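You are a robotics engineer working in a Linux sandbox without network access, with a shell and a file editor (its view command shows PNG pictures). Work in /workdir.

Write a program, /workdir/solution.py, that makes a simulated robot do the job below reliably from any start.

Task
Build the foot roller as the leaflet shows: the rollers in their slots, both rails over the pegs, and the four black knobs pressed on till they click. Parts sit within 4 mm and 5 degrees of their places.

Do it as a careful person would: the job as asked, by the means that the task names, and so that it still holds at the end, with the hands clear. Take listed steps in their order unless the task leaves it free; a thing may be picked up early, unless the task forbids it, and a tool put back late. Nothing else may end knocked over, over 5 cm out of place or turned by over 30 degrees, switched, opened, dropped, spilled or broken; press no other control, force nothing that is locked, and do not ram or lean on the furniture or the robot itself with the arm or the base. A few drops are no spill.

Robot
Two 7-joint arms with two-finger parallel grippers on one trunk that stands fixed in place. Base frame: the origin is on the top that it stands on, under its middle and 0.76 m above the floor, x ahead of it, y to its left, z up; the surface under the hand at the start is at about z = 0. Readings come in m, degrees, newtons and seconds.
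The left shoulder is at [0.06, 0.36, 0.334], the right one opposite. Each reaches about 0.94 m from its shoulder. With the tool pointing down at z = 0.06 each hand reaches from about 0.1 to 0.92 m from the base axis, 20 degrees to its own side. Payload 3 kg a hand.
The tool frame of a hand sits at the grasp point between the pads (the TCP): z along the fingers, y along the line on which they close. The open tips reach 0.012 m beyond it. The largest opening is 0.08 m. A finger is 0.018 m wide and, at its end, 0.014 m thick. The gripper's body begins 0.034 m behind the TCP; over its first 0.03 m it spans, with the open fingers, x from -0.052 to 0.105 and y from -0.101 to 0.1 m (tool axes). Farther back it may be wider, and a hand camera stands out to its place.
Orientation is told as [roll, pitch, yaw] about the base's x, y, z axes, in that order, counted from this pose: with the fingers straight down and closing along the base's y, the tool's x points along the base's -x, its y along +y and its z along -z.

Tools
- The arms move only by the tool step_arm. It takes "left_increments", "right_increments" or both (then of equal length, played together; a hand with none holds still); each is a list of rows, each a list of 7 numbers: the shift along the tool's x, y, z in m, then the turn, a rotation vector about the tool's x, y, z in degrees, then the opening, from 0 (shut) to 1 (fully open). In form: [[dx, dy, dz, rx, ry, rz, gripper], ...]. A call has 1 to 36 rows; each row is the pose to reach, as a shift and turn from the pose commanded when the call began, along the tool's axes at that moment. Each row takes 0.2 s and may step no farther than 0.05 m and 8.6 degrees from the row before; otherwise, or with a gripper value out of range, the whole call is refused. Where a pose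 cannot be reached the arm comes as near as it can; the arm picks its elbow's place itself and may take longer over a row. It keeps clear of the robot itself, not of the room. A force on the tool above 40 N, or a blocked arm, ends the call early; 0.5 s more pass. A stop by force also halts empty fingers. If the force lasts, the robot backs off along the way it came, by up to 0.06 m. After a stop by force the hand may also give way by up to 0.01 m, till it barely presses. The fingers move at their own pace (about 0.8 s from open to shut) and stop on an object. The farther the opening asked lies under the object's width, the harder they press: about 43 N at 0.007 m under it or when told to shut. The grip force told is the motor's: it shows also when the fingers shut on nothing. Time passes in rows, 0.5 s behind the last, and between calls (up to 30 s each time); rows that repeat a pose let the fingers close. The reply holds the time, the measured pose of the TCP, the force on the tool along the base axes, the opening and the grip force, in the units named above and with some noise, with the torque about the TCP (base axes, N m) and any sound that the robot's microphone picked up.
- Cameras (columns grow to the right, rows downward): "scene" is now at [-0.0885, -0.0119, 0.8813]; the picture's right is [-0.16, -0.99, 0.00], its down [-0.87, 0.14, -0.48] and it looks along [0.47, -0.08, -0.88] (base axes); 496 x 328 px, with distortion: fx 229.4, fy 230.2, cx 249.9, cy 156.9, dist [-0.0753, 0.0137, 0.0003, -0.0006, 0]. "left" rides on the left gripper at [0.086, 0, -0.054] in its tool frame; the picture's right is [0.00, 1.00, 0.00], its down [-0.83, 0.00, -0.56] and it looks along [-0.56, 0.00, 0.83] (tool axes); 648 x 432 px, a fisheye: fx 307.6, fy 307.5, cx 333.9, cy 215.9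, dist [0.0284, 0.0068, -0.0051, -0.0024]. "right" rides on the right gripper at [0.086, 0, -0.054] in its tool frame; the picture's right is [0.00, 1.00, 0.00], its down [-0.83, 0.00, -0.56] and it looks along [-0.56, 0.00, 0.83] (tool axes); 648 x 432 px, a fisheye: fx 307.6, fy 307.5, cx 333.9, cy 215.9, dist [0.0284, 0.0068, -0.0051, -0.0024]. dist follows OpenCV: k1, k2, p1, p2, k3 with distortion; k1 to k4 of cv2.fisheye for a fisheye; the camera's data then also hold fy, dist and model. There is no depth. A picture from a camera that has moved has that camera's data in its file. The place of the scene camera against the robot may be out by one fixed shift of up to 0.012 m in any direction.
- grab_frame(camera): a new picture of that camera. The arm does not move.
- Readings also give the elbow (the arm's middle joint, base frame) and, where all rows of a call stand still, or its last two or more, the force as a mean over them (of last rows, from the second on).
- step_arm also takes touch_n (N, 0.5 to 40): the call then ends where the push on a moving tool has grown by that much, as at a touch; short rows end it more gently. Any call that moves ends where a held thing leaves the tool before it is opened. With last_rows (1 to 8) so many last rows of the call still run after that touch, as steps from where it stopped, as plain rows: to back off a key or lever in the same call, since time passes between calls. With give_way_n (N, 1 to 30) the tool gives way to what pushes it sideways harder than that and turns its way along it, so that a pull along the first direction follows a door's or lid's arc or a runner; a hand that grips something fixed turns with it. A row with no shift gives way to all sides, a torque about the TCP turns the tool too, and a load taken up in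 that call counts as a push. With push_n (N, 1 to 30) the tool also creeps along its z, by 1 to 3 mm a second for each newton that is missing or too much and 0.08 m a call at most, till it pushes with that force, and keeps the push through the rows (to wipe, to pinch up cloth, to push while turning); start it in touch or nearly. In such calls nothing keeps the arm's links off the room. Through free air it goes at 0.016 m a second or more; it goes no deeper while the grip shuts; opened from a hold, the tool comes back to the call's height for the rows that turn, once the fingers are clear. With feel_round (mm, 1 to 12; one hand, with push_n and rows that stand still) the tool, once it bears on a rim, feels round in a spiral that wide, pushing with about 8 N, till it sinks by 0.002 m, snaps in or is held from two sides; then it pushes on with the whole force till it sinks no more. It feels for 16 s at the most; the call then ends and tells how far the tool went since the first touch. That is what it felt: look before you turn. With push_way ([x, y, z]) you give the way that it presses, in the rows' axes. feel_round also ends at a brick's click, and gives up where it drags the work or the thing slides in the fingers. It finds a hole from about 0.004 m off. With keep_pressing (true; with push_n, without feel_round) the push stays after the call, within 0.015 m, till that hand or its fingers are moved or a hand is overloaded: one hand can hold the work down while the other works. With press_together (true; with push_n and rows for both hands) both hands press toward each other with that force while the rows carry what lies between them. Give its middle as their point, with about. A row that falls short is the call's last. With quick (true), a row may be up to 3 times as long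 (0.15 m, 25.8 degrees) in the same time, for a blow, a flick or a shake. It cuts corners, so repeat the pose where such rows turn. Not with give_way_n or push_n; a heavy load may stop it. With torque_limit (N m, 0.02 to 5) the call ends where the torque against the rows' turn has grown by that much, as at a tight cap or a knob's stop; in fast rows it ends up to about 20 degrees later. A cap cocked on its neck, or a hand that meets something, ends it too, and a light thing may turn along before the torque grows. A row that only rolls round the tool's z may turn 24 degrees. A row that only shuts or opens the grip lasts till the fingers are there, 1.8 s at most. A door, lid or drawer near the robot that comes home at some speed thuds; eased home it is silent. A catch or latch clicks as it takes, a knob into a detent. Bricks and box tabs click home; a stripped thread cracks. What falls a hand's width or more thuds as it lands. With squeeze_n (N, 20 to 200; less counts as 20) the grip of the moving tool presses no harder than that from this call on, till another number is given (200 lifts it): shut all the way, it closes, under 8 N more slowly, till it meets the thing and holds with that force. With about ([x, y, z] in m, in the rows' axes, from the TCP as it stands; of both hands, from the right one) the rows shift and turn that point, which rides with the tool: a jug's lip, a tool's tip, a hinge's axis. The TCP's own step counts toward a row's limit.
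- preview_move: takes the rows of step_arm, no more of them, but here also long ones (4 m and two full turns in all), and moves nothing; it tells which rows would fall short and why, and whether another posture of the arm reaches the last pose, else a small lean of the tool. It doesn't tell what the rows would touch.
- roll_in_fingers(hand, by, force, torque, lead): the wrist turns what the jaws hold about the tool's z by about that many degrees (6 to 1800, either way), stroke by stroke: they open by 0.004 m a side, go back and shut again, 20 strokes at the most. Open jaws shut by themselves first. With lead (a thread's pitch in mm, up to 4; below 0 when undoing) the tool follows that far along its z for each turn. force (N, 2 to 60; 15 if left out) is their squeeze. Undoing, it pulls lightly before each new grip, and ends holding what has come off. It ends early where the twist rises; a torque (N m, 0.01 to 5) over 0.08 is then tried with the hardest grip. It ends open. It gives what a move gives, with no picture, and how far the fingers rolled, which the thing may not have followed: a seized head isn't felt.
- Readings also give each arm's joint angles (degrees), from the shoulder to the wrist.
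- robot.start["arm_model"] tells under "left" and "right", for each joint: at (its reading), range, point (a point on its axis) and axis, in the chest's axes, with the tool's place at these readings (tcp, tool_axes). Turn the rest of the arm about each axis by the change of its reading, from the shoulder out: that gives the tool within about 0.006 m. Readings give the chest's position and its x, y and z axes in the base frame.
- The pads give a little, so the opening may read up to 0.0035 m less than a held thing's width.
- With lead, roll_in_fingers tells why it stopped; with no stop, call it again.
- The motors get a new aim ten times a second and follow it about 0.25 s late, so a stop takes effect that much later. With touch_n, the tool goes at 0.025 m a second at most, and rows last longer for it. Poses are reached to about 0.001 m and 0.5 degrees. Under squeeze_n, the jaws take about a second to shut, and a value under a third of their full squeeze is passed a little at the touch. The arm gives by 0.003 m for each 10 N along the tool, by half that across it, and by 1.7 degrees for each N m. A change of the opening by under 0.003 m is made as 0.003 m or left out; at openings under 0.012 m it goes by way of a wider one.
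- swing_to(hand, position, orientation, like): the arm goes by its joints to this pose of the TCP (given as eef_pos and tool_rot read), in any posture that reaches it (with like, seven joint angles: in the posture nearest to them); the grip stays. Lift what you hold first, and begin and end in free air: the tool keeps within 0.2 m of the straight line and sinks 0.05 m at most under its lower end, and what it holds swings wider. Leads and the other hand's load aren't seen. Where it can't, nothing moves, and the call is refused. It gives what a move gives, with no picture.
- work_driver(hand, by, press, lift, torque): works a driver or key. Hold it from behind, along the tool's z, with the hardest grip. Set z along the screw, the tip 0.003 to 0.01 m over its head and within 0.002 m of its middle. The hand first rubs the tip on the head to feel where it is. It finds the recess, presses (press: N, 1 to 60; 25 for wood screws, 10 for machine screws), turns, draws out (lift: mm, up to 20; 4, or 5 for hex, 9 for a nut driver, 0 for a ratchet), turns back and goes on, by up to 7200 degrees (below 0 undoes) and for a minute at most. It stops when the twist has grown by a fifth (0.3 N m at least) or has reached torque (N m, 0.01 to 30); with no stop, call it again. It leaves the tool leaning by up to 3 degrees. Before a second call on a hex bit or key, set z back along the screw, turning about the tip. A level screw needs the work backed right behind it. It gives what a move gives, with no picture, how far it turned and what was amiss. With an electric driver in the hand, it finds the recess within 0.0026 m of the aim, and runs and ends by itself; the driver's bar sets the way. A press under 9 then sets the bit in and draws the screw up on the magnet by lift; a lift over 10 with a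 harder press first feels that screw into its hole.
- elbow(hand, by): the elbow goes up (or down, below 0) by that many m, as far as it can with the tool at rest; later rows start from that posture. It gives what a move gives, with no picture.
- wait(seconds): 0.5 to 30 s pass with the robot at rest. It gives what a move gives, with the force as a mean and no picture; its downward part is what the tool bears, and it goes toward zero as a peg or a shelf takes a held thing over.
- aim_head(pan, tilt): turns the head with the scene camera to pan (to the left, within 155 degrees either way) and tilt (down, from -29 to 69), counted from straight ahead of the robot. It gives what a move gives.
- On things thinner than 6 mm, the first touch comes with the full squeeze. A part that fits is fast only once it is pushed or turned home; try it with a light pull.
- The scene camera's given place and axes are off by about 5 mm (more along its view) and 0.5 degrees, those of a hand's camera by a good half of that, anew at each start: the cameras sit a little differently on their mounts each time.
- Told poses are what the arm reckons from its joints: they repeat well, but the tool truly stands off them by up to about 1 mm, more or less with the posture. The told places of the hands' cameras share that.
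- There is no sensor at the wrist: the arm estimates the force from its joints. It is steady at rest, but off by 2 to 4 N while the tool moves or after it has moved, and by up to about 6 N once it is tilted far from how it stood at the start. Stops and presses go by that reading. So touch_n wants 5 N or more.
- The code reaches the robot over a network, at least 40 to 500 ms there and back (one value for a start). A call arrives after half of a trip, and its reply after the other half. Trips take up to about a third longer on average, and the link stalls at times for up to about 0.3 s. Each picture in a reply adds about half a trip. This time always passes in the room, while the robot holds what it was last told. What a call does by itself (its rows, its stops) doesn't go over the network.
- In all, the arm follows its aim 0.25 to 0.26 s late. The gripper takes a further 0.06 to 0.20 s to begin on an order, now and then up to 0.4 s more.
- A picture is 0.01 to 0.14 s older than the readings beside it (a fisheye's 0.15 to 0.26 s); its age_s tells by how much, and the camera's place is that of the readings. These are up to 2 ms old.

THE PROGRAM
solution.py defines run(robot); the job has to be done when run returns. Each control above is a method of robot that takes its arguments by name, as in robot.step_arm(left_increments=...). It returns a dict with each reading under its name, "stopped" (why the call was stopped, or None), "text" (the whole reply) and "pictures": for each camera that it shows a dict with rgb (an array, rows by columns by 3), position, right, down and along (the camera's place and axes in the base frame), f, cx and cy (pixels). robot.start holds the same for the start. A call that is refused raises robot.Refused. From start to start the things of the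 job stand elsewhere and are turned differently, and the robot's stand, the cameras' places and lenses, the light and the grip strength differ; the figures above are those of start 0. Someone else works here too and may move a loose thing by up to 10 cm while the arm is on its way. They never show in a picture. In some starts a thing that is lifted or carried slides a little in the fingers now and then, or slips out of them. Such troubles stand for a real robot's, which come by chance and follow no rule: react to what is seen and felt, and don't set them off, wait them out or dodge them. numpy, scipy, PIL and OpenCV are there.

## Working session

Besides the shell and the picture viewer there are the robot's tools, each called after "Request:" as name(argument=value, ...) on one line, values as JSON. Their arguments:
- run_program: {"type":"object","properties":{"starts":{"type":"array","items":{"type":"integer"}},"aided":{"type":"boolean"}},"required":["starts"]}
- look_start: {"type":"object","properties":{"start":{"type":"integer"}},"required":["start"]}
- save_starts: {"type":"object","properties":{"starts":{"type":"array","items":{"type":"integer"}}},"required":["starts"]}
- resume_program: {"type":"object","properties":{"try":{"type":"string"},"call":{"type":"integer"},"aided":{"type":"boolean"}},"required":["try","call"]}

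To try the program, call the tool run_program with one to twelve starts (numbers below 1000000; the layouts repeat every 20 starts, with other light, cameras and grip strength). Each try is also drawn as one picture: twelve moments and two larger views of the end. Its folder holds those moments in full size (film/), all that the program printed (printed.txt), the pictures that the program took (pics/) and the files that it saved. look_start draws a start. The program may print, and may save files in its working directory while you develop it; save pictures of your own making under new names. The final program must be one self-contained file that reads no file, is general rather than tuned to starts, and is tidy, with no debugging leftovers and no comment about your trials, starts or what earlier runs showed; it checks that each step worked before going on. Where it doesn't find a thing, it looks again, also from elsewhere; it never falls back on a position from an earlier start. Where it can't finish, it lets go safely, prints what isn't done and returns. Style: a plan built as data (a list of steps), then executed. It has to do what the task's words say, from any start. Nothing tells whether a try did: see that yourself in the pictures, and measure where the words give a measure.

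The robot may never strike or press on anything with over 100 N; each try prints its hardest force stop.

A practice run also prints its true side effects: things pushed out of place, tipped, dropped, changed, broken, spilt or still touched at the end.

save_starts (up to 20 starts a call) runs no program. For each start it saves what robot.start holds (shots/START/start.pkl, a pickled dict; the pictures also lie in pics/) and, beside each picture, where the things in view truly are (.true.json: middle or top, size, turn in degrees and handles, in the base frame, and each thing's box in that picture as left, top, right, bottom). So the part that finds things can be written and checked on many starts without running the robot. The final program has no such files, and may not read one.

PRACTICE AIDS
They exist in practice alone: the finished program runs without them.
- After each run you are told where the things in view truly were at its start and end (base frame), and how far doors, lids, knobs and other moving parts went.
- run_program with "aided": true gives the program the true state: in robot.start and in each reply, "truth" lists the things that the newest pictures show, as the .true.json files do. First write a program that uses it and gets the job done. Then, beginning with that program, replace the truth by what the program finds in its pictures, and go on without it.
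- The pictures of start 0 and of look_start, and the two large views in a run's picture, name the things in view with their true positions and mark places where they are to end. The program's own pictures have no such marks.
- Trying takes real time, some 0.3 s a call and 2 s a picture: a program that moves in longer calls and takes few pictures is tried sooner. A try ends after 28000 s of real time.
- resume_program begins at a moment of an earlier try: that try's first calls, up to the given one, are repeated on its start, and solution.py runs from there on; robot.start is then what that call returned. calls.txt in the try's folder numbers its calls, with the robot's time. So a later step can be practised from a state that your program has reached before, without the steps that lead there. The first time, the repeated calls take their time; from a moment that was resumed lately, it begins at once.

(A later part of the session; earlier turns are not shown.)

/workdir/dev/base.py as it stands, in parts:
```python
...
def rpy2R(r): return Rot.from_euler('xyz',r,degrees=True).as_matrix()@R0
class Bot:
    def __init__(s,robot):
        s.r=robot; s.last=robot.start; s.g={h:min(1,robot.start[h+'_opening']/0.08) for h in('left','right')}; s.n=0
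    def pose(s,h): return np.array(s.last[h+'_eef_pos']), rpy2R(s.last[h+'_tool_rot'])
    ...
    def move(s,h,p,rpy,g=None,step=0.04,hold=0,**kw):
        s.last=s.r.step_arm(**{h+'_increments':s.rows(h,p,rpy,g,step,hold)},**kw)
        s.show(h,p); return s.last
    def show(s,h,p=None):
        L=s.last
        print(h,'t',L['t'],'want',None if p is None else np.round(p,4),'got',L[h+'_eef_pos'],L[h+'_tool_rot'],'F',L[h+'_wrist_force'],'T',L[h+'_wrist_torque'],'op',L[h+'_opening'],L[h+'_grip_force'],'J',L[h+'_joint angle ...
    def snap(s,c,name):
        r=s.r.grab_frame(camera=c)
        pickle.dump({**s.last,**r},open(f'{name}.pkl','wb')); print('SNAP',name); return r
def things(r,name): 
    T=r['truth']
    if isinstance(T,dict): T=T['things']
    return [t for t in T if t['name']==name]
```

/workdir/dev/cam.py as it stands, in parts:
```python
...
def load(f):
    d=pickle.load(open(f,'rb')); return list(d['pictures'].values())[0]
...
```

```bash
cd /workdir/runs; cat $(ls -d 0* | tail -1)/printed.txt | sed 's/ T \[[^]]*\]//; s/stop None \[\]//' | cut -c1-420
```

```text
left t 1.1 want [0.5526 0.0908 0.36  ] got [0.5522, 0.0914, 0.3602] [0.0, 0.0, -0.1] F [-1.2, -0.1, 0.3] op 0.08 0.1 J [24.7, 1.1, 3.9, 113.0, -0.1, 65.9, 28.6] 
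right t 2.5 want [ 0.4533 -0.3145  0.36  ] got [0.4527, -0.3143, 0.36] [0.0, -0.1, -0.1] F [0.1, 2.1, -0.3] op 0.08 0.0 J [1.9, -28.3, 4.2, 142.8, 2.2, 65.3, 4.8] 
left t 6.5 want [0.42 0.52 0.38] got [0.4193, 0.5195, 0.3802] [0.0, 0.0, -0.1] F [-0.4, 0.1, 0.4] op 0.08 0.1 J [3.9, -32.2, -24.0, 140.2, -13.3, 70.2, -12.2] 
right t 8.6 want [ 0.4  -0.25  0.25] got [0.4001, -0.2502, 0.2494] [0.2, 0.1, 45.5] F [-1.1, 0.6, 0.9] op 0.08 0.1 J [15.2, -27.0, 2.7, 159.1, 1.9, 48.0, -29.1] 
PREV right ([0.21, -0.32, 0.022], [0, 0, 0]) -> right hand would fall short: row 1, 2 (row 1: the arm would meet the robot's body; short by 0.114 m and 22.0 degrees; no clear posture reaches the last pose from here) ['right hand would fall short']
PREV right ([0.21, -0.32, 0.022], [0, 0, 90]) -> right hand would fall short: row 1, 2 (row 1: the arm would meet the robot's body; short by 0.124 m and 23.0 degrees; no clear posture reaches the last pose from here) ['right hand would fall short']
PREV right ([0.21, -0.32, 0.022], [0, 0, 160]) -> right hand would fall short: row 1, 2 (row 1: the arm would meet the robot's body; short by 0.123 m and 60.0 degrees; another posture of the arm reaches the last pose) ['right hand would fall short']
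PREV right ([0.25, -0.413, 0.022], [0, 0, 0]) -> right hand would fall short: row 1, 2 (row 1: the arm would meet the robot's body; short by 0.118 m and 21.0 degrees; no clear posture reaches the last pose from here; it does with the tool turned by [0.0, 15.0, 0.0] degrees about the base axes) ['right hand would fall short']
PREV right ([0.25, -0.413, 0.022], [0, 0, 90]) -> right hand would fall short: row 1, 2 (row 1: the arm would meet the robot's body; short by 0.122 m and 22.0 degrees; no clear posture reaches the last pose from here; it does with the tool turned by [-11.0, 11.0, 0.0] degrees about the base axes) ['right hand would fall short']
PREV right ([0.25, -0.413, 0.022], [0, 0, 160]) -> right hand would fall short: row 1, 2 (row 1: the arm would meet the robot's body; short by 0.121 m and 55.0 degrees; another posture of the arm reaches the last pose) ['right hand would fall short']
PREV right ([0.25, -0.313, 0.022], [0, 0, 0]) -> right hand would fall short: row 1, 2 (row 1: joint 4 at its end (1 is at the shoulder); short by 0.077 m and 17.0 degrees; no clear posture reaches the last pose from here; it does with the tool turned by [0.0, 15.0, 0.0] degrees about the base axes) ['right hand would fall short']
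PREV right ([0.25, -0.313, 0.022], [0, 0, 90]) -> right hand would fall short: row 1, 2 (row 1: the arm would meet the robot's body; short by 0.088 m and 20.0 degrees; no clear posture reaches the last pose from here; it does with the tool turned by [-11.0, 11.0, 0.0] degrees about the base axes) ['right hand would fall short']
PREV right ([0.25, -0.313, 0.022], [0, 0, 160]) -> right hand would fall short: row 1, 2 (row 1: the arm would meet the robot's body; short by 0.076 m and 43.0 degrees; another posture of the arm reaches the last pose) ['right hand would fall short']
PREV right ([0.27, -0.32, 0.022], [0, 0, 0]) -> right hand would fall short: row 1, 2 (row 1: joint 4 at its end (1 is at the shoulder); short by 0.061 m and 15.0 degrees; another posture of the arm reaches the last pose) ['right hand would fall short']
PREV right ([0.27, -0.32, 0.022], [0, 0, 90]) -> right hand would fall short: row 1, 2 (row 1: the arm would meet the robot's body; short by 0.074 m and 17.0 degrees; another posture of the arm reaches the last pose) ['right hand would fall short']
PREV right ([0.27, -0.32, 0.022], [0, 0, 160]) -> right hand would fall short: row 1, 2 (row 1: the arm would meet the robot's body; short by 0.059 m and 36.0 degrees; another posture of the arm reaches the last pose) ['right hand would fall short']
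PREV right ([0.31, -0.413, 0.022], [0, 0, 0]) -> right hand would fall short: row 1, 2 (row 1: the arm would meet the robot's body; short by 0.037 m and 8.0 degrees; another posture of the arm reaches the last pose) ['right hand would fall short']
PREV right ([0.31, -0.413, 0.022], [0, 0, 90]) -> right hand would fall short: row 1, 2 (row 1: the arm would meet the robot's body; short by 0.037 m and 7.0 degrees; another posture of the arm reaches the last pose) ['right hand would fall short']
PREV right ([0.31, -0.413, 0.022], [0, 0, 160]) -> right hand would fall short: row 1, 2 (row 1: the arm would meet the robot's body; short by 0.036 m and 18.0 degrees; another posture of the arm reaches the last pose) ['right hand would fall short']
PREV right ([0.31, -0.313, 0.022], [0, 0, 0]) -> right hand would fall short: row 1, 2 (row 1: the arm would meet the robot's body; short by 0.011 m and 3.0 degrees; another posture of the arm reaches the last pose) ['right hand would fall short']
PREV right ([0.31, -0.313, 0.022], [0, 0, 90]) -> right hand would fall short: row 1, 2 (row 1: the arm would meet the robot's body; short by 0.011 m and 3.0 degrees; another posture of the arm reaches the last pose) ['right hand would fall short']
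PREV right ([0.31, -0.313, 0.022], [0, 0, 160]) -> right hand would fall short: row 1, 2 (row 1: the arm would meet the robot's body; short by 0.01 m and 7.0 degrees; another posture of the arm reaches the last pose) ['right hand would fall short']
right t 16.3 want [ 0.42 -0.52  0.38] got [0.418, -0.5206, 0.3809] [0.2, -0.4, -0.3] F [0.2, 1.5, -0.5] op 0.08 0.1 J [-10.1, -30.4, -12.3, 140.8, -6.3, 68.9, -18.3] 
right t 17.3 want [ 0.42 -0.52  0.38] got [0.4199, -0.5194, 0.3802] [0.0, 0.1, -0.2] F [0.0, 1.4, 0.1] op 0.08 0.0 J [-10.0, -29.8, -12.1, 140.4, -6.4, 69.1, -18.0] 
left t 20.8 want [0.4 0.2 0.3] got [0.4017, 0.2006, 0.3002] [-0.2, 0.1, -44.7] F [-0.8, 0.9, 1.2] op 0.08 0.1 J [30.2, -28.1, -5.1, 151.7, -2.7, 56.6, -17.5] 
left t 23.4 want [ 0.35 -0.1   0.2 ] got [0.3488, -0.1005, 0.199] [0.1, 0.2, -110.3] F [0.0, 2.0, 0.7] op 0.08 0.0 J [49.2, 9.8, 8.8, 127.5, -2.5, 42.9, -50.5] 
PREV left ([0.21, -0.32, 0.022], [0, 0, -170]) -> left hand would fall short: row 1 (row 1: the arm would meet the other arm; short by 0.01 m and 2.0 degrees; another posture of the arm reaches the last pose) ['left hand would fall short']
PREV left ([0.21, -0.32, 0.022], [0, 0, -200]) -> left hand would fall short: row 1, 2 (row 1: the arm would meet the other arm; short by 0.008 m and 3.0 degrees; no clear posture reaches the last pose from here; it does with the tool turned by [-14.0, 5.0, 0.0] degrees about the base axes) ['left hand would fall short']
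PREV left ([0.21, -0.32, 0.022], [0, 0, 0]) -> left hand would fall short: row 1, 2 (row 1: the arm would meet the other arm; short by 0.014 m and 6.0 degrees; no clear posture reaches the last pose from here) ['left hand would fall short']
PREV left ([0.25, -0.413, 0.022], [0, 0, -170]) -> left hand would fall short: row 1, 2 (row 1: the arm would meet the other arm; short by 0.024 m and 4.0 degrees; another posture of the arm reaches the last pose) ['left hand would fall short']
PREV left ([0.25, -0.413, 0.022], [0, 0, -200]) -> left hand would fall short: row 1, 2 (row 1: the arm would meet the other arm; short by 0.02 m and 5.0 degrees; another posture of the arm reaches the last pose) ['left hand would fall short']
PREV left ([0.25, -0.413, 0.022], [0, 0, 0]) -> left hand would fall short: row 1, 2 (row 1: the arm would meet the other arm; short by 0.035 m and 11.0 degrees; no clear posture reaches the last pose from here) ['left hand would fall short']
PREV left ([0.25, -0.313, 0.022], [0, 0, -170]) -> every row is in reach ['every row is in reach']
PREV left ([0.25, -0.313, 0.022], [0, 0, -200]) -> every row is in reach ['every row is in reach']
PREV left ([0.25, -0.313, 0.022], [0, 0, 0]) -> left hand would fall short: row 2 (row 2: the arm would meet the robot's body; short by 0.079 m and 0.0 degrees; no clear posture reaches the last pose from here; it does with the tool turned by [-11.0, 11.0, 0.0] degrees about the base axes) ['left hand would fall short']
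PREV left ([0.27, -0.32, 0.022], [0, 0, -170]) -> every row is in reach ['every row is in reach']
PREV left ([0.27, -0.32, 0.022], [0, 0, -200]) -> every row is in reach ['every row is in reach']
PREV left ([0.27, -0.32, 0.022], [0, 0, 0]) -> every row is in reach ['every row is in reach']
PREV left ([0.31, -0.413, 0.022], [0, 0, -170]) -> left hand would fall short: row 1, 2 (row 1: the arm is stretched; short by 0.005 m and 1.0 degrees; no clear posture reaches the last pose from here; it does with the tool turned by [-30.0, -5.0, 0.0] degrees about the base axes) ['left hand would fall short']
PREV left ([0.31, -0.413, 0.022], [0, 0, -200]) -> left hand would fall short: row 1, 2 (row 1: the arm is stretched; short by 0.006 m and 1.0 degrees; no clear posture reaches the last pose from here; it does with the tool turned by [-27.0, -13.0, 0.0] degrees about the base axes) ['left hand would fall short']
PREV left ([0.31, -0.413, 0.022], [0, 0, 0]) -> left hand would fall short: row 1, 2 (row 1: the arm is stretched; short by 0.005 m and 1.0 degrees; no clear posture reaches the last pose from here; it does with the tool turned by [-30.0, 0.0, 0.0] degrees about the base axes) ['left hand would fall short']
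PREV left ([0.31, -0.313, 0.022], [0, 0, -170]) -> every row is in reach ['every row is in reach']
PREV left ([0.31, -0.313, 0.022], [0, 0, -200]) -> every row is in reach ['every row is in reach']
PREV left ([0.31, -0.313, 0.022], [0, 0, 0]) -> every row is in reach ['every row is in reach']
right t 29.8 want [ 0.42 -0.52  0.38] got [0.4195, -0.52, 0.3797] [-0.3, 0.2, 0.1] F [-0.5, 1.9, -0.2] op 0.08 0.1 J [-10.0, -29.9, -12.0, 140.5, -6.8, 69.0, -18.2] 
right t 32.8 want [ 0.15 -0.85  0.45] got [0.1498, -0.851, 0.4491] [0.1, 0.1, -45.0] F [-0.2, 1.5, -0.1] op 0.08 0.1 J [-31.7, -16.0, -42.5, 113.8, -10.9, 78.4, -25.8] 
left t 36.2 want [0.4 0.2 0.3] got [0.401, 0.1993, 0.3007] [0.1, 0.4, -45.1] F [-1.3, 0.2, 0.6] op 0.08 0.1 J [31.0, -28.1, -5.5, 151.5, -3.3, 56.9, -17.2] 
left t 39.5 want [ 0.35 -0.1   0.2 ] got [0.3506, -0.1002, 0.2018] [0.1, -0.1, -110.0] F [-0.2, 0.9, 0.1] op 0.08 0.1 J [49.7, 9.4, 8.0, 127.5, -1.9, 43.0, -50.9] 
PREV left ([0.21, -0.32, 0.022], [0, 0, -170]) -> left hand would fall short: row 1, 2 (row 1: the arm would meet the other arm; short by 0.029 m and 6.0 degrees; another posture of the arm reaches the last pose) ['left hand would fall short']
PREV left ([0.21, -0.32, 0.022], [0, 0, -200]) -> left hand would fall short: row 1, 2 (row 1: the arm would meet the other arm; short by 0.025 m and 8.0 degrees; no clear posture reaches the last pose from here; it does with the tool turned by [-14.0, 5.0, 0.0] degrees about the base axes) ['left hand would fall short']
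PREV left ([0.21, -0.32, 0.022], [0, 0, 0]) -> left hand would fall short: row 1, 2 (row 1: the arm would meet the other arm; short by 0.035 m and 14.0 degrees; no clear posture reaches the last pose from here) ['left hand would fall short']
PREV left ([0.25, -0.413, 0.022], [0, 0, -170]) -> left hand would fall short: row 1, 2 (row 1: the arm would meet the other arm; short by 0.084 m and 15.0 degrees; another posture of the arm reaches the last pose) ['left hand would fall short']
PREV left ([0.25, -0.413, 0.022], [0, 0, -200]) -> left hand would fall short: row 1, 2 (row 1: the arm would meet the other arm; short by 0.082 m and 21.0 degrees; another posture of the arm reaches the last pose) ['left hand would fall short']
PREV left ([0.25, -0.413, 0.022], [0, 0, 0]) -> left hand would fall short: row 1, 2 (row 1: the arm would meet the other arm; short by 0.095 m and 31.0 degrees; no clear posture reaches the last pose from here) ['left hand would fall short']
PREV left ([0.25, -0.313, 0.022], [0, 0, -170]) -> every row is in reach ['every row is in reach']
PREV left ([0.25, -0.313, 0.022], [0, 0, -200]) -> every row is in reach ['every row is in reach']
PREV left ([0.25, -0.313, 0.022], [0, 0, 0]) -> left hand would fall short: row 1, 2 (row 1: the arm would meet the other arm; short by 0.006 m and 2.0 degrees; no clear posture reaches the last pose from here; it does with the tool turned by [-11.0, 11.0, 0.0] degrees about the base axes) ['left hand would fall short']
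PREV left ([0.27, -0.32, 0.022], [0, 0, -170]) -> every row is in reach ['every row is in reach']
PREV left ([0.27, -0.32, 0.022], [0, 0, -200]) -> every row is in reach ['every row is in reach']
PREV left ([0.27, -0.32, 0.022], [0, 0, 0]) -> every row is in reach ['every row is in reach']
PREV left ([0.31, -0.413, 0.022], [0, 0, -170]) -> left hand would fall short: row 1, 2 (row 1: the arm is stretched; short by 0.012 m and 2.0 degrees; no clear posture reaches the last pose from here; it does with the tool turned by [-30.0, -5.0, 0.0] degrees about the base axes) ['left hand would fall short']
PREV left ([0.31, -0.413, 0.022], [0, 0, -200]) -> left hand would fall short: row 1, 2 (row 1: the arm is stretched; short by 0.01 m and 3.0 degrees; no clear posture reaches the last pose from here; it does with the tool turned by [-27.0, -13.0, 0.0] degrees about the base axes) ['left hand would fall short']
PREV left ([0.31, -0.413, 0.022], [0, 0, 0]) -> left hand would fall short: row 1, 2 (row 1: the arm is stretched; short by 0.008 m and 3.0 degrees; no clear posture reaches the last pose from here; it does with the tool turned by [-30.0, 0.0, 0.0] degrees about the base axes) ['left hand would fall short']
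PREV left ([0.31, -0.313, 0.022], [0, 0, -170]) -> every row is in reach ['every row is in reach']
PREV left ([0.31, -0.313, 0.022], [0, 0, -200]) -> every row is in reach ['every row is in reach']
PREV left ([0.31, -0.313, 0.022], [0, 0, 0]) -> every row is in reach ['every row is in reach']
target
left t 48.9 want [ 0.3519 -0.0822  0.0908] got [0.3525, -0.0819, 0.09] [-0.1, -0.1, 0.0] F [-0.6, 0.5, 1.4] op 0.08 0.1 J [64.6, 21.3, -7.5, 131.3, 5.9, 27.5, 52.3] 
left t 50.0 want [ 0.3519 -0.0822  0.0908] got [0.3514, -0.0827, 0.0908] [-0.1, -0.1, -0.1] F [0.1, 0.5, 1.1] op 0.08 0.0 J [64.7, 21.2, -7.5, 131.3, 5.8, 27.6, 52.5] 
left t 51.4 want [ 0.3519 -0.0822  0.0908] got [0.3515, -0.0819, 0.0911] [-0.2, -0.1, -0.1] F [0.0, 0.1, 1.2] op 0.08 0.1 J [64.6, 21.1, -7.5, 131.5, 5.9, 27.6, 52.4] 
left t 52.6 want [ 0.3519 -0.0822  0.0908] got [0.3522, -0.0822, 0.0907] [0.3, 0.2, 0.3] F [0.6, 0.5, 1.5] op 0.08 0.0 J [64.6, 21.4, -7.6, 130.9, 5.8, 28.3, 52.7] 
left t 54.4 want None got [0.3523, -0.0822, 0.0908] [0.2, 0.2, 0.3] F [0.6, 0.5, 1.4] op 0.08 0.0 J [64.6, 21.3, -7.6, 130.9, 5.9, 28.3, 52.7] 
target
left t 56.9 want [ 0.2526 -0.0061  0.1083] got [0.2526, -0.0072, 0.1073] [0.0, -0.1, -0.1] F [-0.9, 1.6, -0.4] op 0.08 0.1 J [69.6, 5.0, -6.9, 153.6, 1.5, 21.3, 61.2] 
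left t 58.1 want [ 0.2526 -0.0061  0.1083] got [0.2528, -0.0058, 0.1086] [-0.1, -0.1, -0.1] F [-1.2, 1.6, -0.6] op 0.08 0.0 J [69.5, 4.6, -7.0, 153.9, 1.4, 21.4, 61.1] 
left t 59.3 want [ 0.2526 -0.0061  0.1083] got [0.2528, -0.0059, 0.1086] [-0.1, -0.1, -0.1] F [-1.3, 1.5, -0.6] op 0.08 0.1 J [69.5, 4.6, -7.0, 153.9, 1.4, 21.4, 61.1] 
left t 60.5 want [ 0.2526 -0.0061  0.1083] got [0.2523, -0.0063, 0.1086] [0.3, 0.2, 0.3] F [-0.7, 2.0, -1.3] op 0.08 0.0 J [69.6, 4.7, -6.9, 153.6, 1.6, 22.1, 61.4] 
left t 62.3 want None got [0.2521, -0.0062, 0.1086] [0.3, 0.2, 0.3] F [-0.5, 1.9, -1.3] op 0.08 0.1 J [69.6, 4.7, -6.9, 153.6, 1.6, 22.1, 61.4] 
target
left t 63.9 want [ 0.3471 -0.0179  0.1009] got [0.3471, -0.0179, 0.1002] [-0.1, 0.0, 0.2] F [-0.5, 0.4, 1.4] op 0.08 0.1 J [61.9, 13.4, -8.5, 142.4, 5.0, 24.4, 49.4] 
left t 65.1 want [ 0.3471 -0.0179  0.1009] got [0.3469, -0.0179, 0.1012] [-0.2, 0.0, -0.3] F [-0.2, 0.4, 1.5] op 0.08 0.0 J [61.9, 13.2, -8.4, 142.4, 4.8, 24.4, 49.0] 
left t 66.4 want [ 0.3471 -0.0179  0.1009] got [0.3468, -0.018, 0.1012] [0.3, -0.1, 0.2] F [-0.4, 0.6, 1.1] op 0.08 0.1 J [62.3, 13.3, -8.8, 142.2, 4.1, 24.9, 50.2] 
left t 67.5 want [ 0.3471 -0.0179  0.1009] got [0.3478, -0.018, 0.101] [-0.2, 0.0, -0.3] F [-1.0, 0.7, 1.0] op 0.08 0.1 J [61.8, 13.3, -8.4, 142.3, 4.8, 24.5, 48.9] 
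left t 69.3 want None got [0.3479, -0.0181, 0.1011] [-0.2, 0.0, -0.3] F [-1.0, 0.8, 1.0] op 0.08 0.0 J [61.8, 13.3, -8.4, 142.3, 4.8, 24.5, 48.9] 
target
left t 70.7 want [ 0.3996 -0.0058  0.0901] got [0.399, -0.0055, 0.0896] [0.4, 0.4, 0.1] F [-0.9, 0.7, 0.3] op 0.08 0.0 J [59.2, 18.1, -11.1, 137.0, 7.8, 26.0, 41.6] 
left t 71.9 want [ 0.3996 -0.0058  0.0901] got [0.399, -0.0058, 0.0899] [-0.2, -0.1, 0.1] F [-1.3, 0.6, 0.2] op 0.08 0.1 J [59.1, 17.9, -10.9, 137.5, 8.1, 24.9, 41.4] 
left t 73.2 want [ 0.3996 -0.0058  0.0901] got [0.4002, -0.0059, 0.0898] [-0.2, -0.1, 0.1] F [-1.5, 0.7, 0.3] op 0.08 0.1 J [59.0, 18.0, -10.9, 137.3, 8.1, 25.0, 41.3] 
left t 74.4 want [ 0.3996 -0.0058  0.0901] got [0.3992, -0.006, 0.0908] [0.3, -0.2, 0.0] F [-1.2, 0.9, 0.1] op 0.08 0.2 J [59.6, 17.9, -11.4, 137.3, 7.2, 25.5, 42.2] 
left t 76.2 want None got [0.3992, -0.006, 0.0908] [0.3, -0.2, 0.0] F [-1.2, 0.9, 0.0] op 0.08 0.1 J [59.5, 17.9, -11.4, 137.3, 7.3, 25.5, 42.2] 
target
left t 77.8 want [ 0.3872 -0.1153  0.1046] got [0.3872, -0.1156, 0.1046] [-0.1, 0.1, -0.1] F [-0.2, 2.1, 0.6] op 0.08 0.1 J [64.0, 25.2, -8.4, 121.4, 6.8, 33.8, 50.6] 
left t 79.0 want [ 0.3872 -0.1153  0.1046] got [0.3873, -0.1152, 0.1046] [-0.2, 0.1, -0.1] F [-0.2, 1.9, 0.6] op 0.08 0.1 J [64.0, 25.2, -8.4, 121.5, 6.8, 33.7, 50.6] 
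left t 80.2 want [ 0.3872 -0.1153  0.1046] got [0.3873, -0.1154, 0.1045] [0.3, 0.0, -0.1] F [-0.4, 2.1, 0.7] op 0.08 0.0 J [64.3, 25.3, -8.7, 121.2, 6.3, 34.2, 51.1] 
left t 81.4 want [ 0.3872 -0.1153  0.1046] got [0.3873, -0.1151, 0.1045] [-0.2, 0.1, 0.4] F [-0.8, 1.9, 0.6] op 0.08 0.0 J [64.1, 25.2, -8.5, 121.5, 6.9, 33.6, 51.0] 
left t 83.2 want None got [0.3874, -0.1152, 0.1045] [-0.2, 0.1, 0.4] F [-0.7, 1.9, 0.7] op 0.08 0.1 J [64.1, 25.2, -8.5, 121.5, 6.9, 33.6, 51.0] 
```

```bash
cd /workdir/dev; cat > kin.py <<'EOF'
import numpy as np,pickle,json
from scipy.spatial.transform import Rotation as Rot
from scipy.optimize import least_squares
from base import rpy2R
S=pickle.load(open('../shots/0/start.pkl','rb')); AM=S['arm_model']
def fk(h,q):
    m=AM[h]; R=np.eye(3); t=np.zeros(3); pts=[]
    for i in range(7):
        p=np.array(m['point'][i]); a=np.array(m['axis'][i]); a=a/np.linalg.norm(a)
        pts.append(R@p+t+[0,0,0.334])
        Ri=Rot.from_rotvec(a*np.radians(q[i]-m['at'][i])).as_matrix()
        t=t+R@(p-Ri@p); R=R@Ri
    return R@np.array(m['tcp'])+t+[0,0,0.334],R@np.array(m['tool_axes']).T,np.array(pts)
def ik(h,p,R,q0,w=0):
    lo,hi=np.array(AM[h]['range']).T
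    def f(q):
        pp,RR,_=fk(h,q); return np.r_[(pp-p)*1000,Rot.from_matrix(RR@R.T).as_rotvec(degrees=True)*3,w*(q-q0)]
    r=least_squares(f,np.clip(q0,lo+2.1,hi-2.1),bounds=(lo+2,hi-2),max_nfev=60); return r.x,np.linalg.norm(r.fun[:6])
if __name__=='__main__':
    for s in range(20):
        K={tuple(t['centre']) for c in ['scene','left','right'] for t in json.load(open(f'../shots/{s}/pics/000_{c}.true.json'))['things'] if t['name']=='press knob'}
        print(s,' '.join('(%.3f,%.3f R%.2f L%.2f)'%(k[0],k[1],np.hypot(k[0]-.06,k[1]+.36),np.hypot(k[0]-.06,k[1]-.36)) for k in sorted(K)))
    rng=np.random.default_rng(0); lo,hi=np.array(AM['right']['range']).T
    np.set_printoptions(precision=2,suppress=True,linewidth=200)
    for p in ([0.21,-0.32,0.022],[0.25,-0.413,0.022]):
        print(p); out=[]
        for k in range(60):
            q,e=ik('right',np.array(p),rpy2R([0,0,170]),rng.uniform(lo,hi))
            if e<0.5: out.append((q,fk('right',q)[2]))
        for q,P in sorted(out,key=lambda o:o[1][3][1])[::2]: print(q.round(0),'elbow',P[3],'wrist',P[4])
EOF
python3 kin.py
```

```text
0 (0.242,-0.309 R0.19 L0.69) (0.302,-0.313 R0.25 L0.72) (0.361,-0.316 R0.30 L0.74) (0.421,-0.319 R0.36 L0.77)
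1 (0.278,-0.302 R0.23 L0.70) (0.338,-0.306 R0.28 L0.72) (0.398,-0.310 R0.34 L0.75) (0.457,-0.314 R0.40 L0.78)
2 (0.302,-0.322 R0.24 L0.72) (0.362,-0.318 R0.30 L0.74) (0.422,-0.314 R0.36 L0.77) (0.481,-0.310 R0.42 L0.79)
3 (0.250,-0.313 R0.20 L0.70) (0.310,-0.313 R0.25 L0.72) (0.370,-0.313 R0.31 L0.74) (0.430,-0.313 R0.37 L0.77)
4 (0.307,-0.373 R0.25 L0.77) (0.367,-0.370 R0.31 L0.79) (0.427,-0.368 R0.37 L0.82) (0.487,-0.365 R0.43 L0.84)
5 (0.236,-0.316 R0.18 L0.70) (0.296,-0.317 R0.24 L0.72) (0.356,-0.319 R0.30 L0.74) (0.416,-0.320 R0.36 L0.77)
6 (0.213,-0.322 R0.16 L0.70) (0.273,-0.320 R0.22 L0.71) (0.333,-0.318 R0.28 L0.73) (0.392,-0.316 R0.33 L0.75)
7 (0.206,-0.315 R0.15 L0.69) (0.266,-0.316 R0.21 L0.71) (0.326,-0.317 R0.27 L0.73) (0.386,-0.318 R0.33 L0.75)
8 (0.250,-0.313 R0.20 L0.70) (0.310,-0.313 R0.25 L0.72) (0.370,-0.313 R0.31 L0.74) (0.430,-0.313 R0.37 L0.77)
9 (0.250,-0.313 R0.20 L0.70) (0.310,-0.313 R0.25 L0.72) (0.370,-0.313 R0.31 L0.74) (0.430,-0.313 R0.37 L0.77)
10 (0.250,-0.313 R0.20 L0.70) (0.310,-0.313 R0.25 L0.72) (0.370,-0.313 R0.31 L0.74) (0.430,-0.313 R0.37 L0.77)
11 (0.267,-0.402 R0.21 L0.79) (0.326,-0.392 R0.27 L0.80) (0.385,-0.381 R0.33 L0.81) (0.444,-0.371 R0.38 L0.83)
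12 (0.250,-0.313 R0.20 L0.70) (0.310,-0.313 R0.25 L0.72) (0.370,-0.313 R0.31 L0.74) (0.430,-0.313 R0.37 L0.77)
13 (0.240,-0.320 R0.18 L0.70) (0.300,-0.317 R0.24 L0.72) (0.360,-0.314 R0.30 L0.74) (0.420,-0.312 R0.36 L0.76)
14 (0.211,-0.322 R0.16 L0.70) (0.271,-0.319 R0.21 L0.71) (0.331,-0.316 R0.27 L0.73) (0.390,-0.313 R0.33 L0.75)
15 (0.270,-0.363 R0.21 L0.75) (0.329,-0.359 R0.27 L0.77) (0.389,-0.354 R0.33 L0.79) (0.449,-0.350 R0.39 L0.81)
16 (0.250,-0.413 R0.20 L0.80) (0.310,-0.413 R0.26 L0.81) (0.370,-0.413 R0.31 L0.83) (0.430,-0.413 R0.37 L0.86)
17 (0.252,-0.362 R0.19 L0.75) (0.312,-0.365 R0.25 L0.77) (0.372,-0.369 R0.31 L0.79) (0.432,-0.372 R0.37 L0.82)
18 (0.264,-0.315 R0.21 L0.71) (0.324,-0.314 R0.27 L0.72) (0.384,-0.314 R0.33 L0.75) (0.444,-0.313 R0.39 L0.77)
19 (0.288,-0.313 R0.23 L0.71) (0.348,-0.310 R0.29 L0.73) (0.407,-0.307 R0.35 L0.75) (0.467,-0.304 R0.41 L0.78)
[0.21, -0.32, 0.022]
[ 141.  -16. -155.  172. -134.    9.  -50.] elbow [ 0.21 -0.43  0.62] wrist [ 0.25 -0.4   0.23]
[ 141.  -16. -155.  172. -134.    9.  -50.] elbow [ 0.21 -0.43  0.62] wrist [ 0.25 -0.4   0.23]
[ 141.  -16. -155.  172. -134.    9.  -50.] elbow [ 0.21 -0.43  0.62] wrist [ 0.25 -0.4   0.23]
[ 141.  -16. -155.  172. -134.    9.  -50.] elbow [ 0.21 -0.43  0.62] wrist [ 0.25 -0.4   0.23]
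[ 141.  -16. -155.  172. -134.    9.  -50.] elbow [ 0.21 -0.43  0.62] wrist [ 0.25 -0.4   0.23]
[ -39.   16.   25.  172. -134.    9.  -50.] elbow [ 0.21 -0.43  0.62] wrist [ 0.25 -0.4   0.23]
[ -38.   16.   25.  172. -134.    9.  -50.] elbow [ 0.21 -0.43  0.62] wrist [ 0.25 -0.4   0.23]
[ -38.   16.   25.  172. -134.    9.  -49.] elbow [ 0.21 -0.43  0.62] wrist [ 0.25 -0.4   0.23]
[ -34.   16.   22.  171. -136.    8.  -47.] elbow [ 0.21 -0.42  0.62] wrist [ 0.26 -0.39  0.23]
[ -11.   15.    7.  168. -149.    4.  -24.] elbow [ 0.22 -0.38  0.62] wrist [ 0.28 -0.37  0.23]
[  -8.   16.    6.  168. -151.    3.  -21.] elbow [ 0.22 -0.37  0.62] wrist [ 0.29 -0.36  0.23]
[   2.   16.    2.  166. -162.    2.   -4.] elbow [ 0.23 -0.35  0.62] wrist [ 0.3  -0.34  0.23]
[ 28.  16.  -2. 166. 161.   2.  55.] elbow [ 0.21 -0.28  0.62] wrist [ 0.27 -0.26  0.23]
[ 30.  16.  -3. 166. 159.   2.  58.] elbow [ 0.21 -0.28  0.62] wrist [ 0.27 -0.25  0.23]
[ 51.  15. -14. 170. 142.   6.  86.] elbow [ 0.18 -0.25  0.62] wrist [ 0.23 -0.23  0.23]
[ 68.  16. -25. 172. 134.   9.  99.] elbow [ 0.15 -0.23  0.62] wrist [ 0.21 -0.23  0.23]
[ 68.  16. -25. 172. 134.   9. 100.] elbow [ 0.15 -0.23  0.62] wrist [ 0.21 -0.23  0.23]
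[-112.  -16.  155.  172.  134.    9.  100.] elbow [ 0.15 -0.23  0.62] wrist [ 0.21 -0.23  0.23]
[0.25, -0.413, 0.022]
[  80.  -25. -129.  172. -112.   21. -108.] elbow [ 0.09 -0.55  0.6 ] wrist [ 0.21 -0.49  0.23]
[  80.  -25. -129.  172. -112.   21. -108.] elbow [ 0.09 -0.55  0.6 ] wrist [ 0.21 -0.49  0.23]
[  80.  -25. -129.  172. -112.   21. -108.] elbow [ 0.09 -0.55  0.6 ] wrist [ 0.21 -0.49  0.23]
[-100.   24.   51.  172. -112.   20. -108.] elbow [ 0.09 -0.55  0.6 ] wrist [ 0.21 -0.49  0.23]
[  81.  -24. -130.  172. -112.   20. -108.] elbow [ 0.09 -0.55  0.6 ] wrist [ 0.21 -0.49  0.23]
[ -76.   18.   33.  170. -117.   11.  -98.] elbow [ 0.14 -0.51  0.61] wrist [ 0.22 -0.5   0.23]
[ -62.   16.   21.  168. -121.    7.  -91.] elbow [ 0.16 -0.49  0.62] wrist [ 0.23 -0.5   0.23]
[ 121.  -16. -161.  168. -122.    6.  -89.] elbow [ 0.17 -0.49  0.62] wrist [ 0.24 -0.5   0.23]
[ -30.   17.   -2.  162. -141.   -1.  -60.] elbow [ 0.21 -0.45  0.61] wrist [ 0.28 -0.5   0.23]
[ -21.   18.   -3.  159. -158.   -3.  -36.] elbow [ 0.22 -0.43  0.61] wrist [ 0.31 -0.48  0.23]
[ -9.  18.   4. 160. 155.  -3.  29.] elbow [ 0.23 -0.38  0.61] wrist [ 0.33 -0.38  0.23]
[ -1.  17.   1. 163. 140.  -1.  51.] elbow [ 0.23 -0.36  0.61] wrist [ 0.32 -0.36  0.23]
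[ 10.  16.  -5. 165. 130.   2.  65.] elbow [ 0.23 -0.34  0.61] wrist [ 0.3  -0.34  0.23]
[-146.  -17.  156.  168.  120.    8.   81.] elbow [ 0.21 -0.3   0.61] wrist [ 0.28 -0.33  0.23]
[-111.  -25.  129.  172.  112.   20.   97.] elbow [ 0.18 -0.22  0.6 ] wrist [ 0.25 -0.33  0.23]
[-111.  -25.  129.  172.  112.   21.   97.] elbow [ 0.18 -0.22  0.6 ] wrist [ 0.25 -0.33  0.23]
[-111.  -25.  129.  172.  112.   21.   97.] elbow [ 0.18 -0.22  0.6 ] wrist [ 0.25 -0.33  0.23]
[ 69.  25. -51. 172. 112.  21.  97.] elbow [ 0.18 -0.22  0.6 ] wrist [ 0.25 -0.33  0.23]
```

```bash
cd /workdir; cat dev/base.py > solution.py; cat >> solution.py <<'EOF'
from scipy.optimize import least_squares
PARK={'left':[0.42,0.52,0.38],'right':[0.42,-0.52,0.38]}
def run(robot):
    b=Bot(robot); AM=robot.start['arm_model']
    def fk(h,q):
        m=AM[h]; R=np.eye(3); t=np.zeros(3)
        for i in range(7):
            p=np.array(m['point'][i]); a=np.array(m['axis'][i]); a=a/np.linalg.norm(a)
            Ri=Rot.from_rotvec(a*np.radians(q[i]-m['at'][i])).as_matrix(); t=t+R@(p-Ri@p); R=R@Ri
        return R@np.array(m['tcp'])+t+[0,0,0.334],R@np.array(m['tool_axes']).T
    def ik(h,p,ya,q0):
        lo,hi=np.array(AM[h]['range']).T; R=rpy2R([0,0,ya]); q0=np.array(q0,float)
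        def f(q):
            pp,RR=fk(h,q); return np.r_[(pp-p)*1000,Rot.from_matrix(RR@R.T).as_rotvec(degrees=True)*3,0.02*(q-q0)*[0,0,1,0,2,0,0]]
        r=least_squares(f,np.clip(q0,lo+3.1,hi-3.1),bounds=(lo+3,hi-3),max_nfev=60); print('IK',r.x.round(0),np.linalg.norm(r.fun[:6]).round(2)); return r.x
    def snd():
        for l in b.last['text'].split('\n'):
            if not any(l.startswith(k) for k in ('t:','left_','right_','chest','head','stops so','stopped in')) and 'joints allow' not in l: print('   >>',l)
    def swing(h,p,ya,q0):
        q=ik(h,np.array(p),ya,q0)
        try: b.last=robot.swing_to(hand=h,position=[float(x) for x in p],orientation=[0,0,float((ya+180)%360-180)],like=[float(x) for x in q]); b.show(h,p); snd()
        except robot.Refused as e: print('REFUSED',e)
    W={}
    def see(c,name):
        r=b.snap(c,name); T=r['truth']
        for n in ['foot roller frame','beaded roller','knobbly roller','ribbed roller','keeper rail','press knob','left foot roller parts tray','right foot roller parts tray']:
            ts=things(r,n); old=W.setdefault(n,[])
            fresh=not old
            for t in ts:
                if fresh: old.append(t); continue
                k=min(range(len(old)),key=lambda k:np.linalg.norm(np.subtract(old[k]['centre'],t['centre'])))
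                if np.linalg.norm(np.subtract(old[k]['centre'],t['centre']))>0.003 and not (n==cur[0]): print('MOVED',n,old[k]['centre'],t['centre'],old[k]['yaw'],t['yaw'],t['tilt'])
                if n!=cur[0] or not cur[1]: old[k]=t
        return r
    cur=[None,False]
    def near(r,n,p):
        ts=things(r,n)
        return min(ts,key=lambda t:np.linalg.norm(np.subtract(t['centre'],p))) if ts else None
    def held(r,n,h,tag):
        p,R=b.pose(h); t=near(r,n,p)
        if t is None: print('HELD',tag,'none'); return np.zeros(3)
        d=np.array(t['centre'])-p; print('HELD',tag,n,(d*1000).round(1),'yaw',t['yaw'],'tilt',t['tilt'],'op',b.last[h+'_opening'],t['centre']); return d
    for h in ('left','right'):
        p,_=b.pose(h); b.move(h,[p[0],p[1],0.36],[0,0,0]); b.move(h,PARK[h],[0,0,0])
    S=see('scene','s0')
    def fr(u,v,z):
        F=W['foot roller frame'][0]; fc=F['centre']; a=F['yaw']+90
        c,s=np.cos(np.radians(a)),np.sin(np.radians(a)); return np.array([fc[0]+u*c-v*s,fc[1]+u*s+v*c,z])
    A=lambda:W['foot roller frame'][0]['yaw']+90
    h='right'
    b.move(h,[0.4,-0.3,0.35],[0,0,0]); b.move(h,[0.24,-0.06,0.33],[0,0,0],hold=1); S=see(h,'over')
    for k,y in enumerate([0,175,90]):
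        if k==1: b.move(h,fr(0,0,0.18),[0,0,A()+90])
        b.move(h,fr(0,0,0.18),[0,0,A()+y],hold=1); see(h,f'calR{k}')
    def pick(h,k,name,T,tag,yawf,zg,g):
        cur[:]=[name,False]
        b.move(h,[*T['centre'][:2],0.12],[0,0,yawf(T)],g=g,hold=1); r=see(h,f'{tag}_hover')
        T2=near(r,name,T['centre']); print('PICK',tag,T['centre'],T2['centre'],T2['yaw'],T2['tilt']); T=T2; x,y,z=T['centre']; ya=yawf(T)
        b.move(h,[x,y,0.06],[0,0,ya],hold=1)
        if k%2==0: see(h,f'{tag}_pre')
        b.move(h,[x,y,z+zg],[0,0,ya],step=0.01,touch_n=10); snd()
        b.move(h,[x,y,z+zg],[0,0,ya],g=0.0,hold=3); snd()
        b.move(h,[x,y,0.11],[0,0,ya],hold=1); snd(); cur[1]=True
        return b.last[h+'_opening']>0.008
    plan=[('beaded roller',0,-0.5),('beaded roller',1,0.5),('knobbly roller',0,-1.5),('knobbly roller',1,1.5),('ribbed roller',0,-2.5),('ribbed roller',1,2.5)]
    for k,(name,i,slot) in enumerate(plan):
        T=sorted(things(S,name),key=lambda t:t['centre'][0])[i]
        ok=pick(h,k,name,T,f'ro{k}',lambda T:(T['yaw']+90)%180,0.004,0.036)
        b.move(h,fr(slot*0.0436,0,0.11),[0,0,A()+90]); snd()
        b.move(h,fr(slot*0.0436,0,0.09),[0,0,A()+90],hold=1); snd(); r=see(h,f'ro{k}_above'); d=held(r,name,h,f'ro{k}')
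        if b.last[h+'_opening']<0.008: print('LOST'); b.move(h,fr(0,0,0.15),[0,0,A()+90],g=0.08,hold=1); see(h,f'ro{k}_lost'); continue
        b.move(h,fr(slot*0.0436,0,0.052)-d,[0,0,A()+90],hold=1)
        b.move(h,fr(slot*0.0436,0,0.036)-d,[0,0,A()+90],step=0.004,touch_n=8); snd()
        p,_=b.pose(h)
        b.move(h,p,[0,0,A()+90],g=0.033,hold=2); snd()
        b.move(h,fr(slot*0.0436,0,0.12),[0,0,A()+90],step=0.02); snd()
    b.move(h,fr(0,0,0.18),[0,0,A()+90],g=0.08,hold=1); see(h,'rollers_done')
    b.move(h,[0.4,-0.3,0.3],[0,0,0]); b.move(h,PARK[h],[0,0,0])
    h='left'
    b.move(h,[0.4,0.2,0.3],[0,0,0])
    for k,y in enumerate([-170,-90,0]):
        b.move(h,fr(0,0,0.18),[0,0,A()+y],hold=1); see(h,f'calL{k}')
    def still(h,n=2,**kw):
        b.last=robot.step_arm(**{h+'_increments':[[0,0,0,0,0,0,b.g[h]]]*n},**kw); b.show(h); snd()
    for k,T in enumerate(sorted(things(S,'keeper rail'),key=lambda t:-t['centre'][1])):
        v=[0.072,-0.072][k]; name='keeper rail'
        ok=pick(h,k,name,T,f'ra{k}',lambda T:T['yaw']%180-90,0.005,0.034)
        b.move(h,fr(0,v+0.03*np.sign(v),0.11),[0,0,A()],hold=1); snd(); r=see(h,f'ra{k}_side'); d=held(r,name,h,f'ra{k}')
        if b.last[h+'_opening']<0.008: print('LOST'); b.move(h,fr(0,0,0.15),[0,0,A()],g=0.08,hold=1); see(h,f'ra{k}_lost'); continue
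        b.move(h,fr(0,v,0.077)-d,[0,0,A()],hold=1); snd()
        b.move(h,fr(0,v,0.046)-d,[0,0,A()],step=0.004,touch_n=8); snd()
        if k==0: still(h,push_n=12,feel_round=3)
        else: still(h,n=15,push_n=12,give_way_n=4)
        p,_=b.pose(h)
        b.move(h,p,[0,0,A()],g=0.028,hold=2); snd()
        b.move(h,fr(0,v,0.13),[0,0,A()],step=0.02,hold=1); snd(); r=see(h,f'ra{k}_after'); held(r,name,h,'after')
    b.move(h,fr(0,0,0.18),[0,0,A()-90],g=0.08,hold=1); see(h,'rails_done')
    b.move(h,[0.4,0.2,0.3],[0,0,0]); b.move(h,PARK[h],[0,0,0])
    h='right'; name='press knob'
    FL=[15,15,0,160,150,0,-40]; NO=[40,5,0,150,0,25,-30]
    for k,T in enumerate(sorted(things(S,name),key=lambda t:t['centre'][0])):
        x,y,z=T['centre']; u,v=[(-1,-1),(-1,1),(1,-1),(1,1)][k]; u*=0.0872; v*=0.072
        R=np.hypot(x-0.06,y+0.36); ya=-90 if R>0.25 else -135
        if k==0: b.move(h,[0.4,-0.25,0.25],[0,0,0])
        if R<0.33: swing(h,[0.33,-0.25,0.18],ya,FL)
        else: swing(h,[0.38,-0.27,0.18],-80,[15,0,0,155,0,25,95]); ya=-80
        ok=pick(h,k,name,T,f'kn{k}',lambda T:ya,0.008,0.04)
        P=fr(u,v,0.11); 
        if k==0: yp=-90
        else: yp=A()+90*np.sign(v)*1 if v>0 else A()+0; swing(h,[0.35,-0.15,0.18],yp,NO)
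        b.move(h,P,[0,0,yp],hold=1); snd(); r=see(h,f'kn{k}_side'); d=held(r,name,h,f'kn{k}')
        if b.last[h+'_opening']<0.008: print('LOST'); b.move(h,fr(0,0,0.15),[0,0,yp],g=0.08,hold=1); see(h,f'kn{k}_lost'); continue
        b.move(h,fr(u,v,0.082)-d,[0,0,yp],hold=1); snd()
        b.move(h,fr(u,v,0.062)-d,[0,0,yp],step=0.004,touch_n=8); snd()
        still(h,push_n=30,feel_round=3)
        p,_=b.pose(h)
        b.move(h,p,[0,0,yp],g=0.03,hold=2); snd()
        b.move(h,fr(u,v,0.14),[0,0,yp],step=0.02,hold=1); snd()
    b.move(h,fr(0,0,0.18),[0,0,A()+90],g=0.08,hold=1); see(h,'all_done')
    b.move(h,[0.4,-0.3,0.3],[0,0,0]); b.move(h,PARK[h],[0,0,0])
EOF
cp solution.py dev/aided2.py
```

```text
(no output)
```

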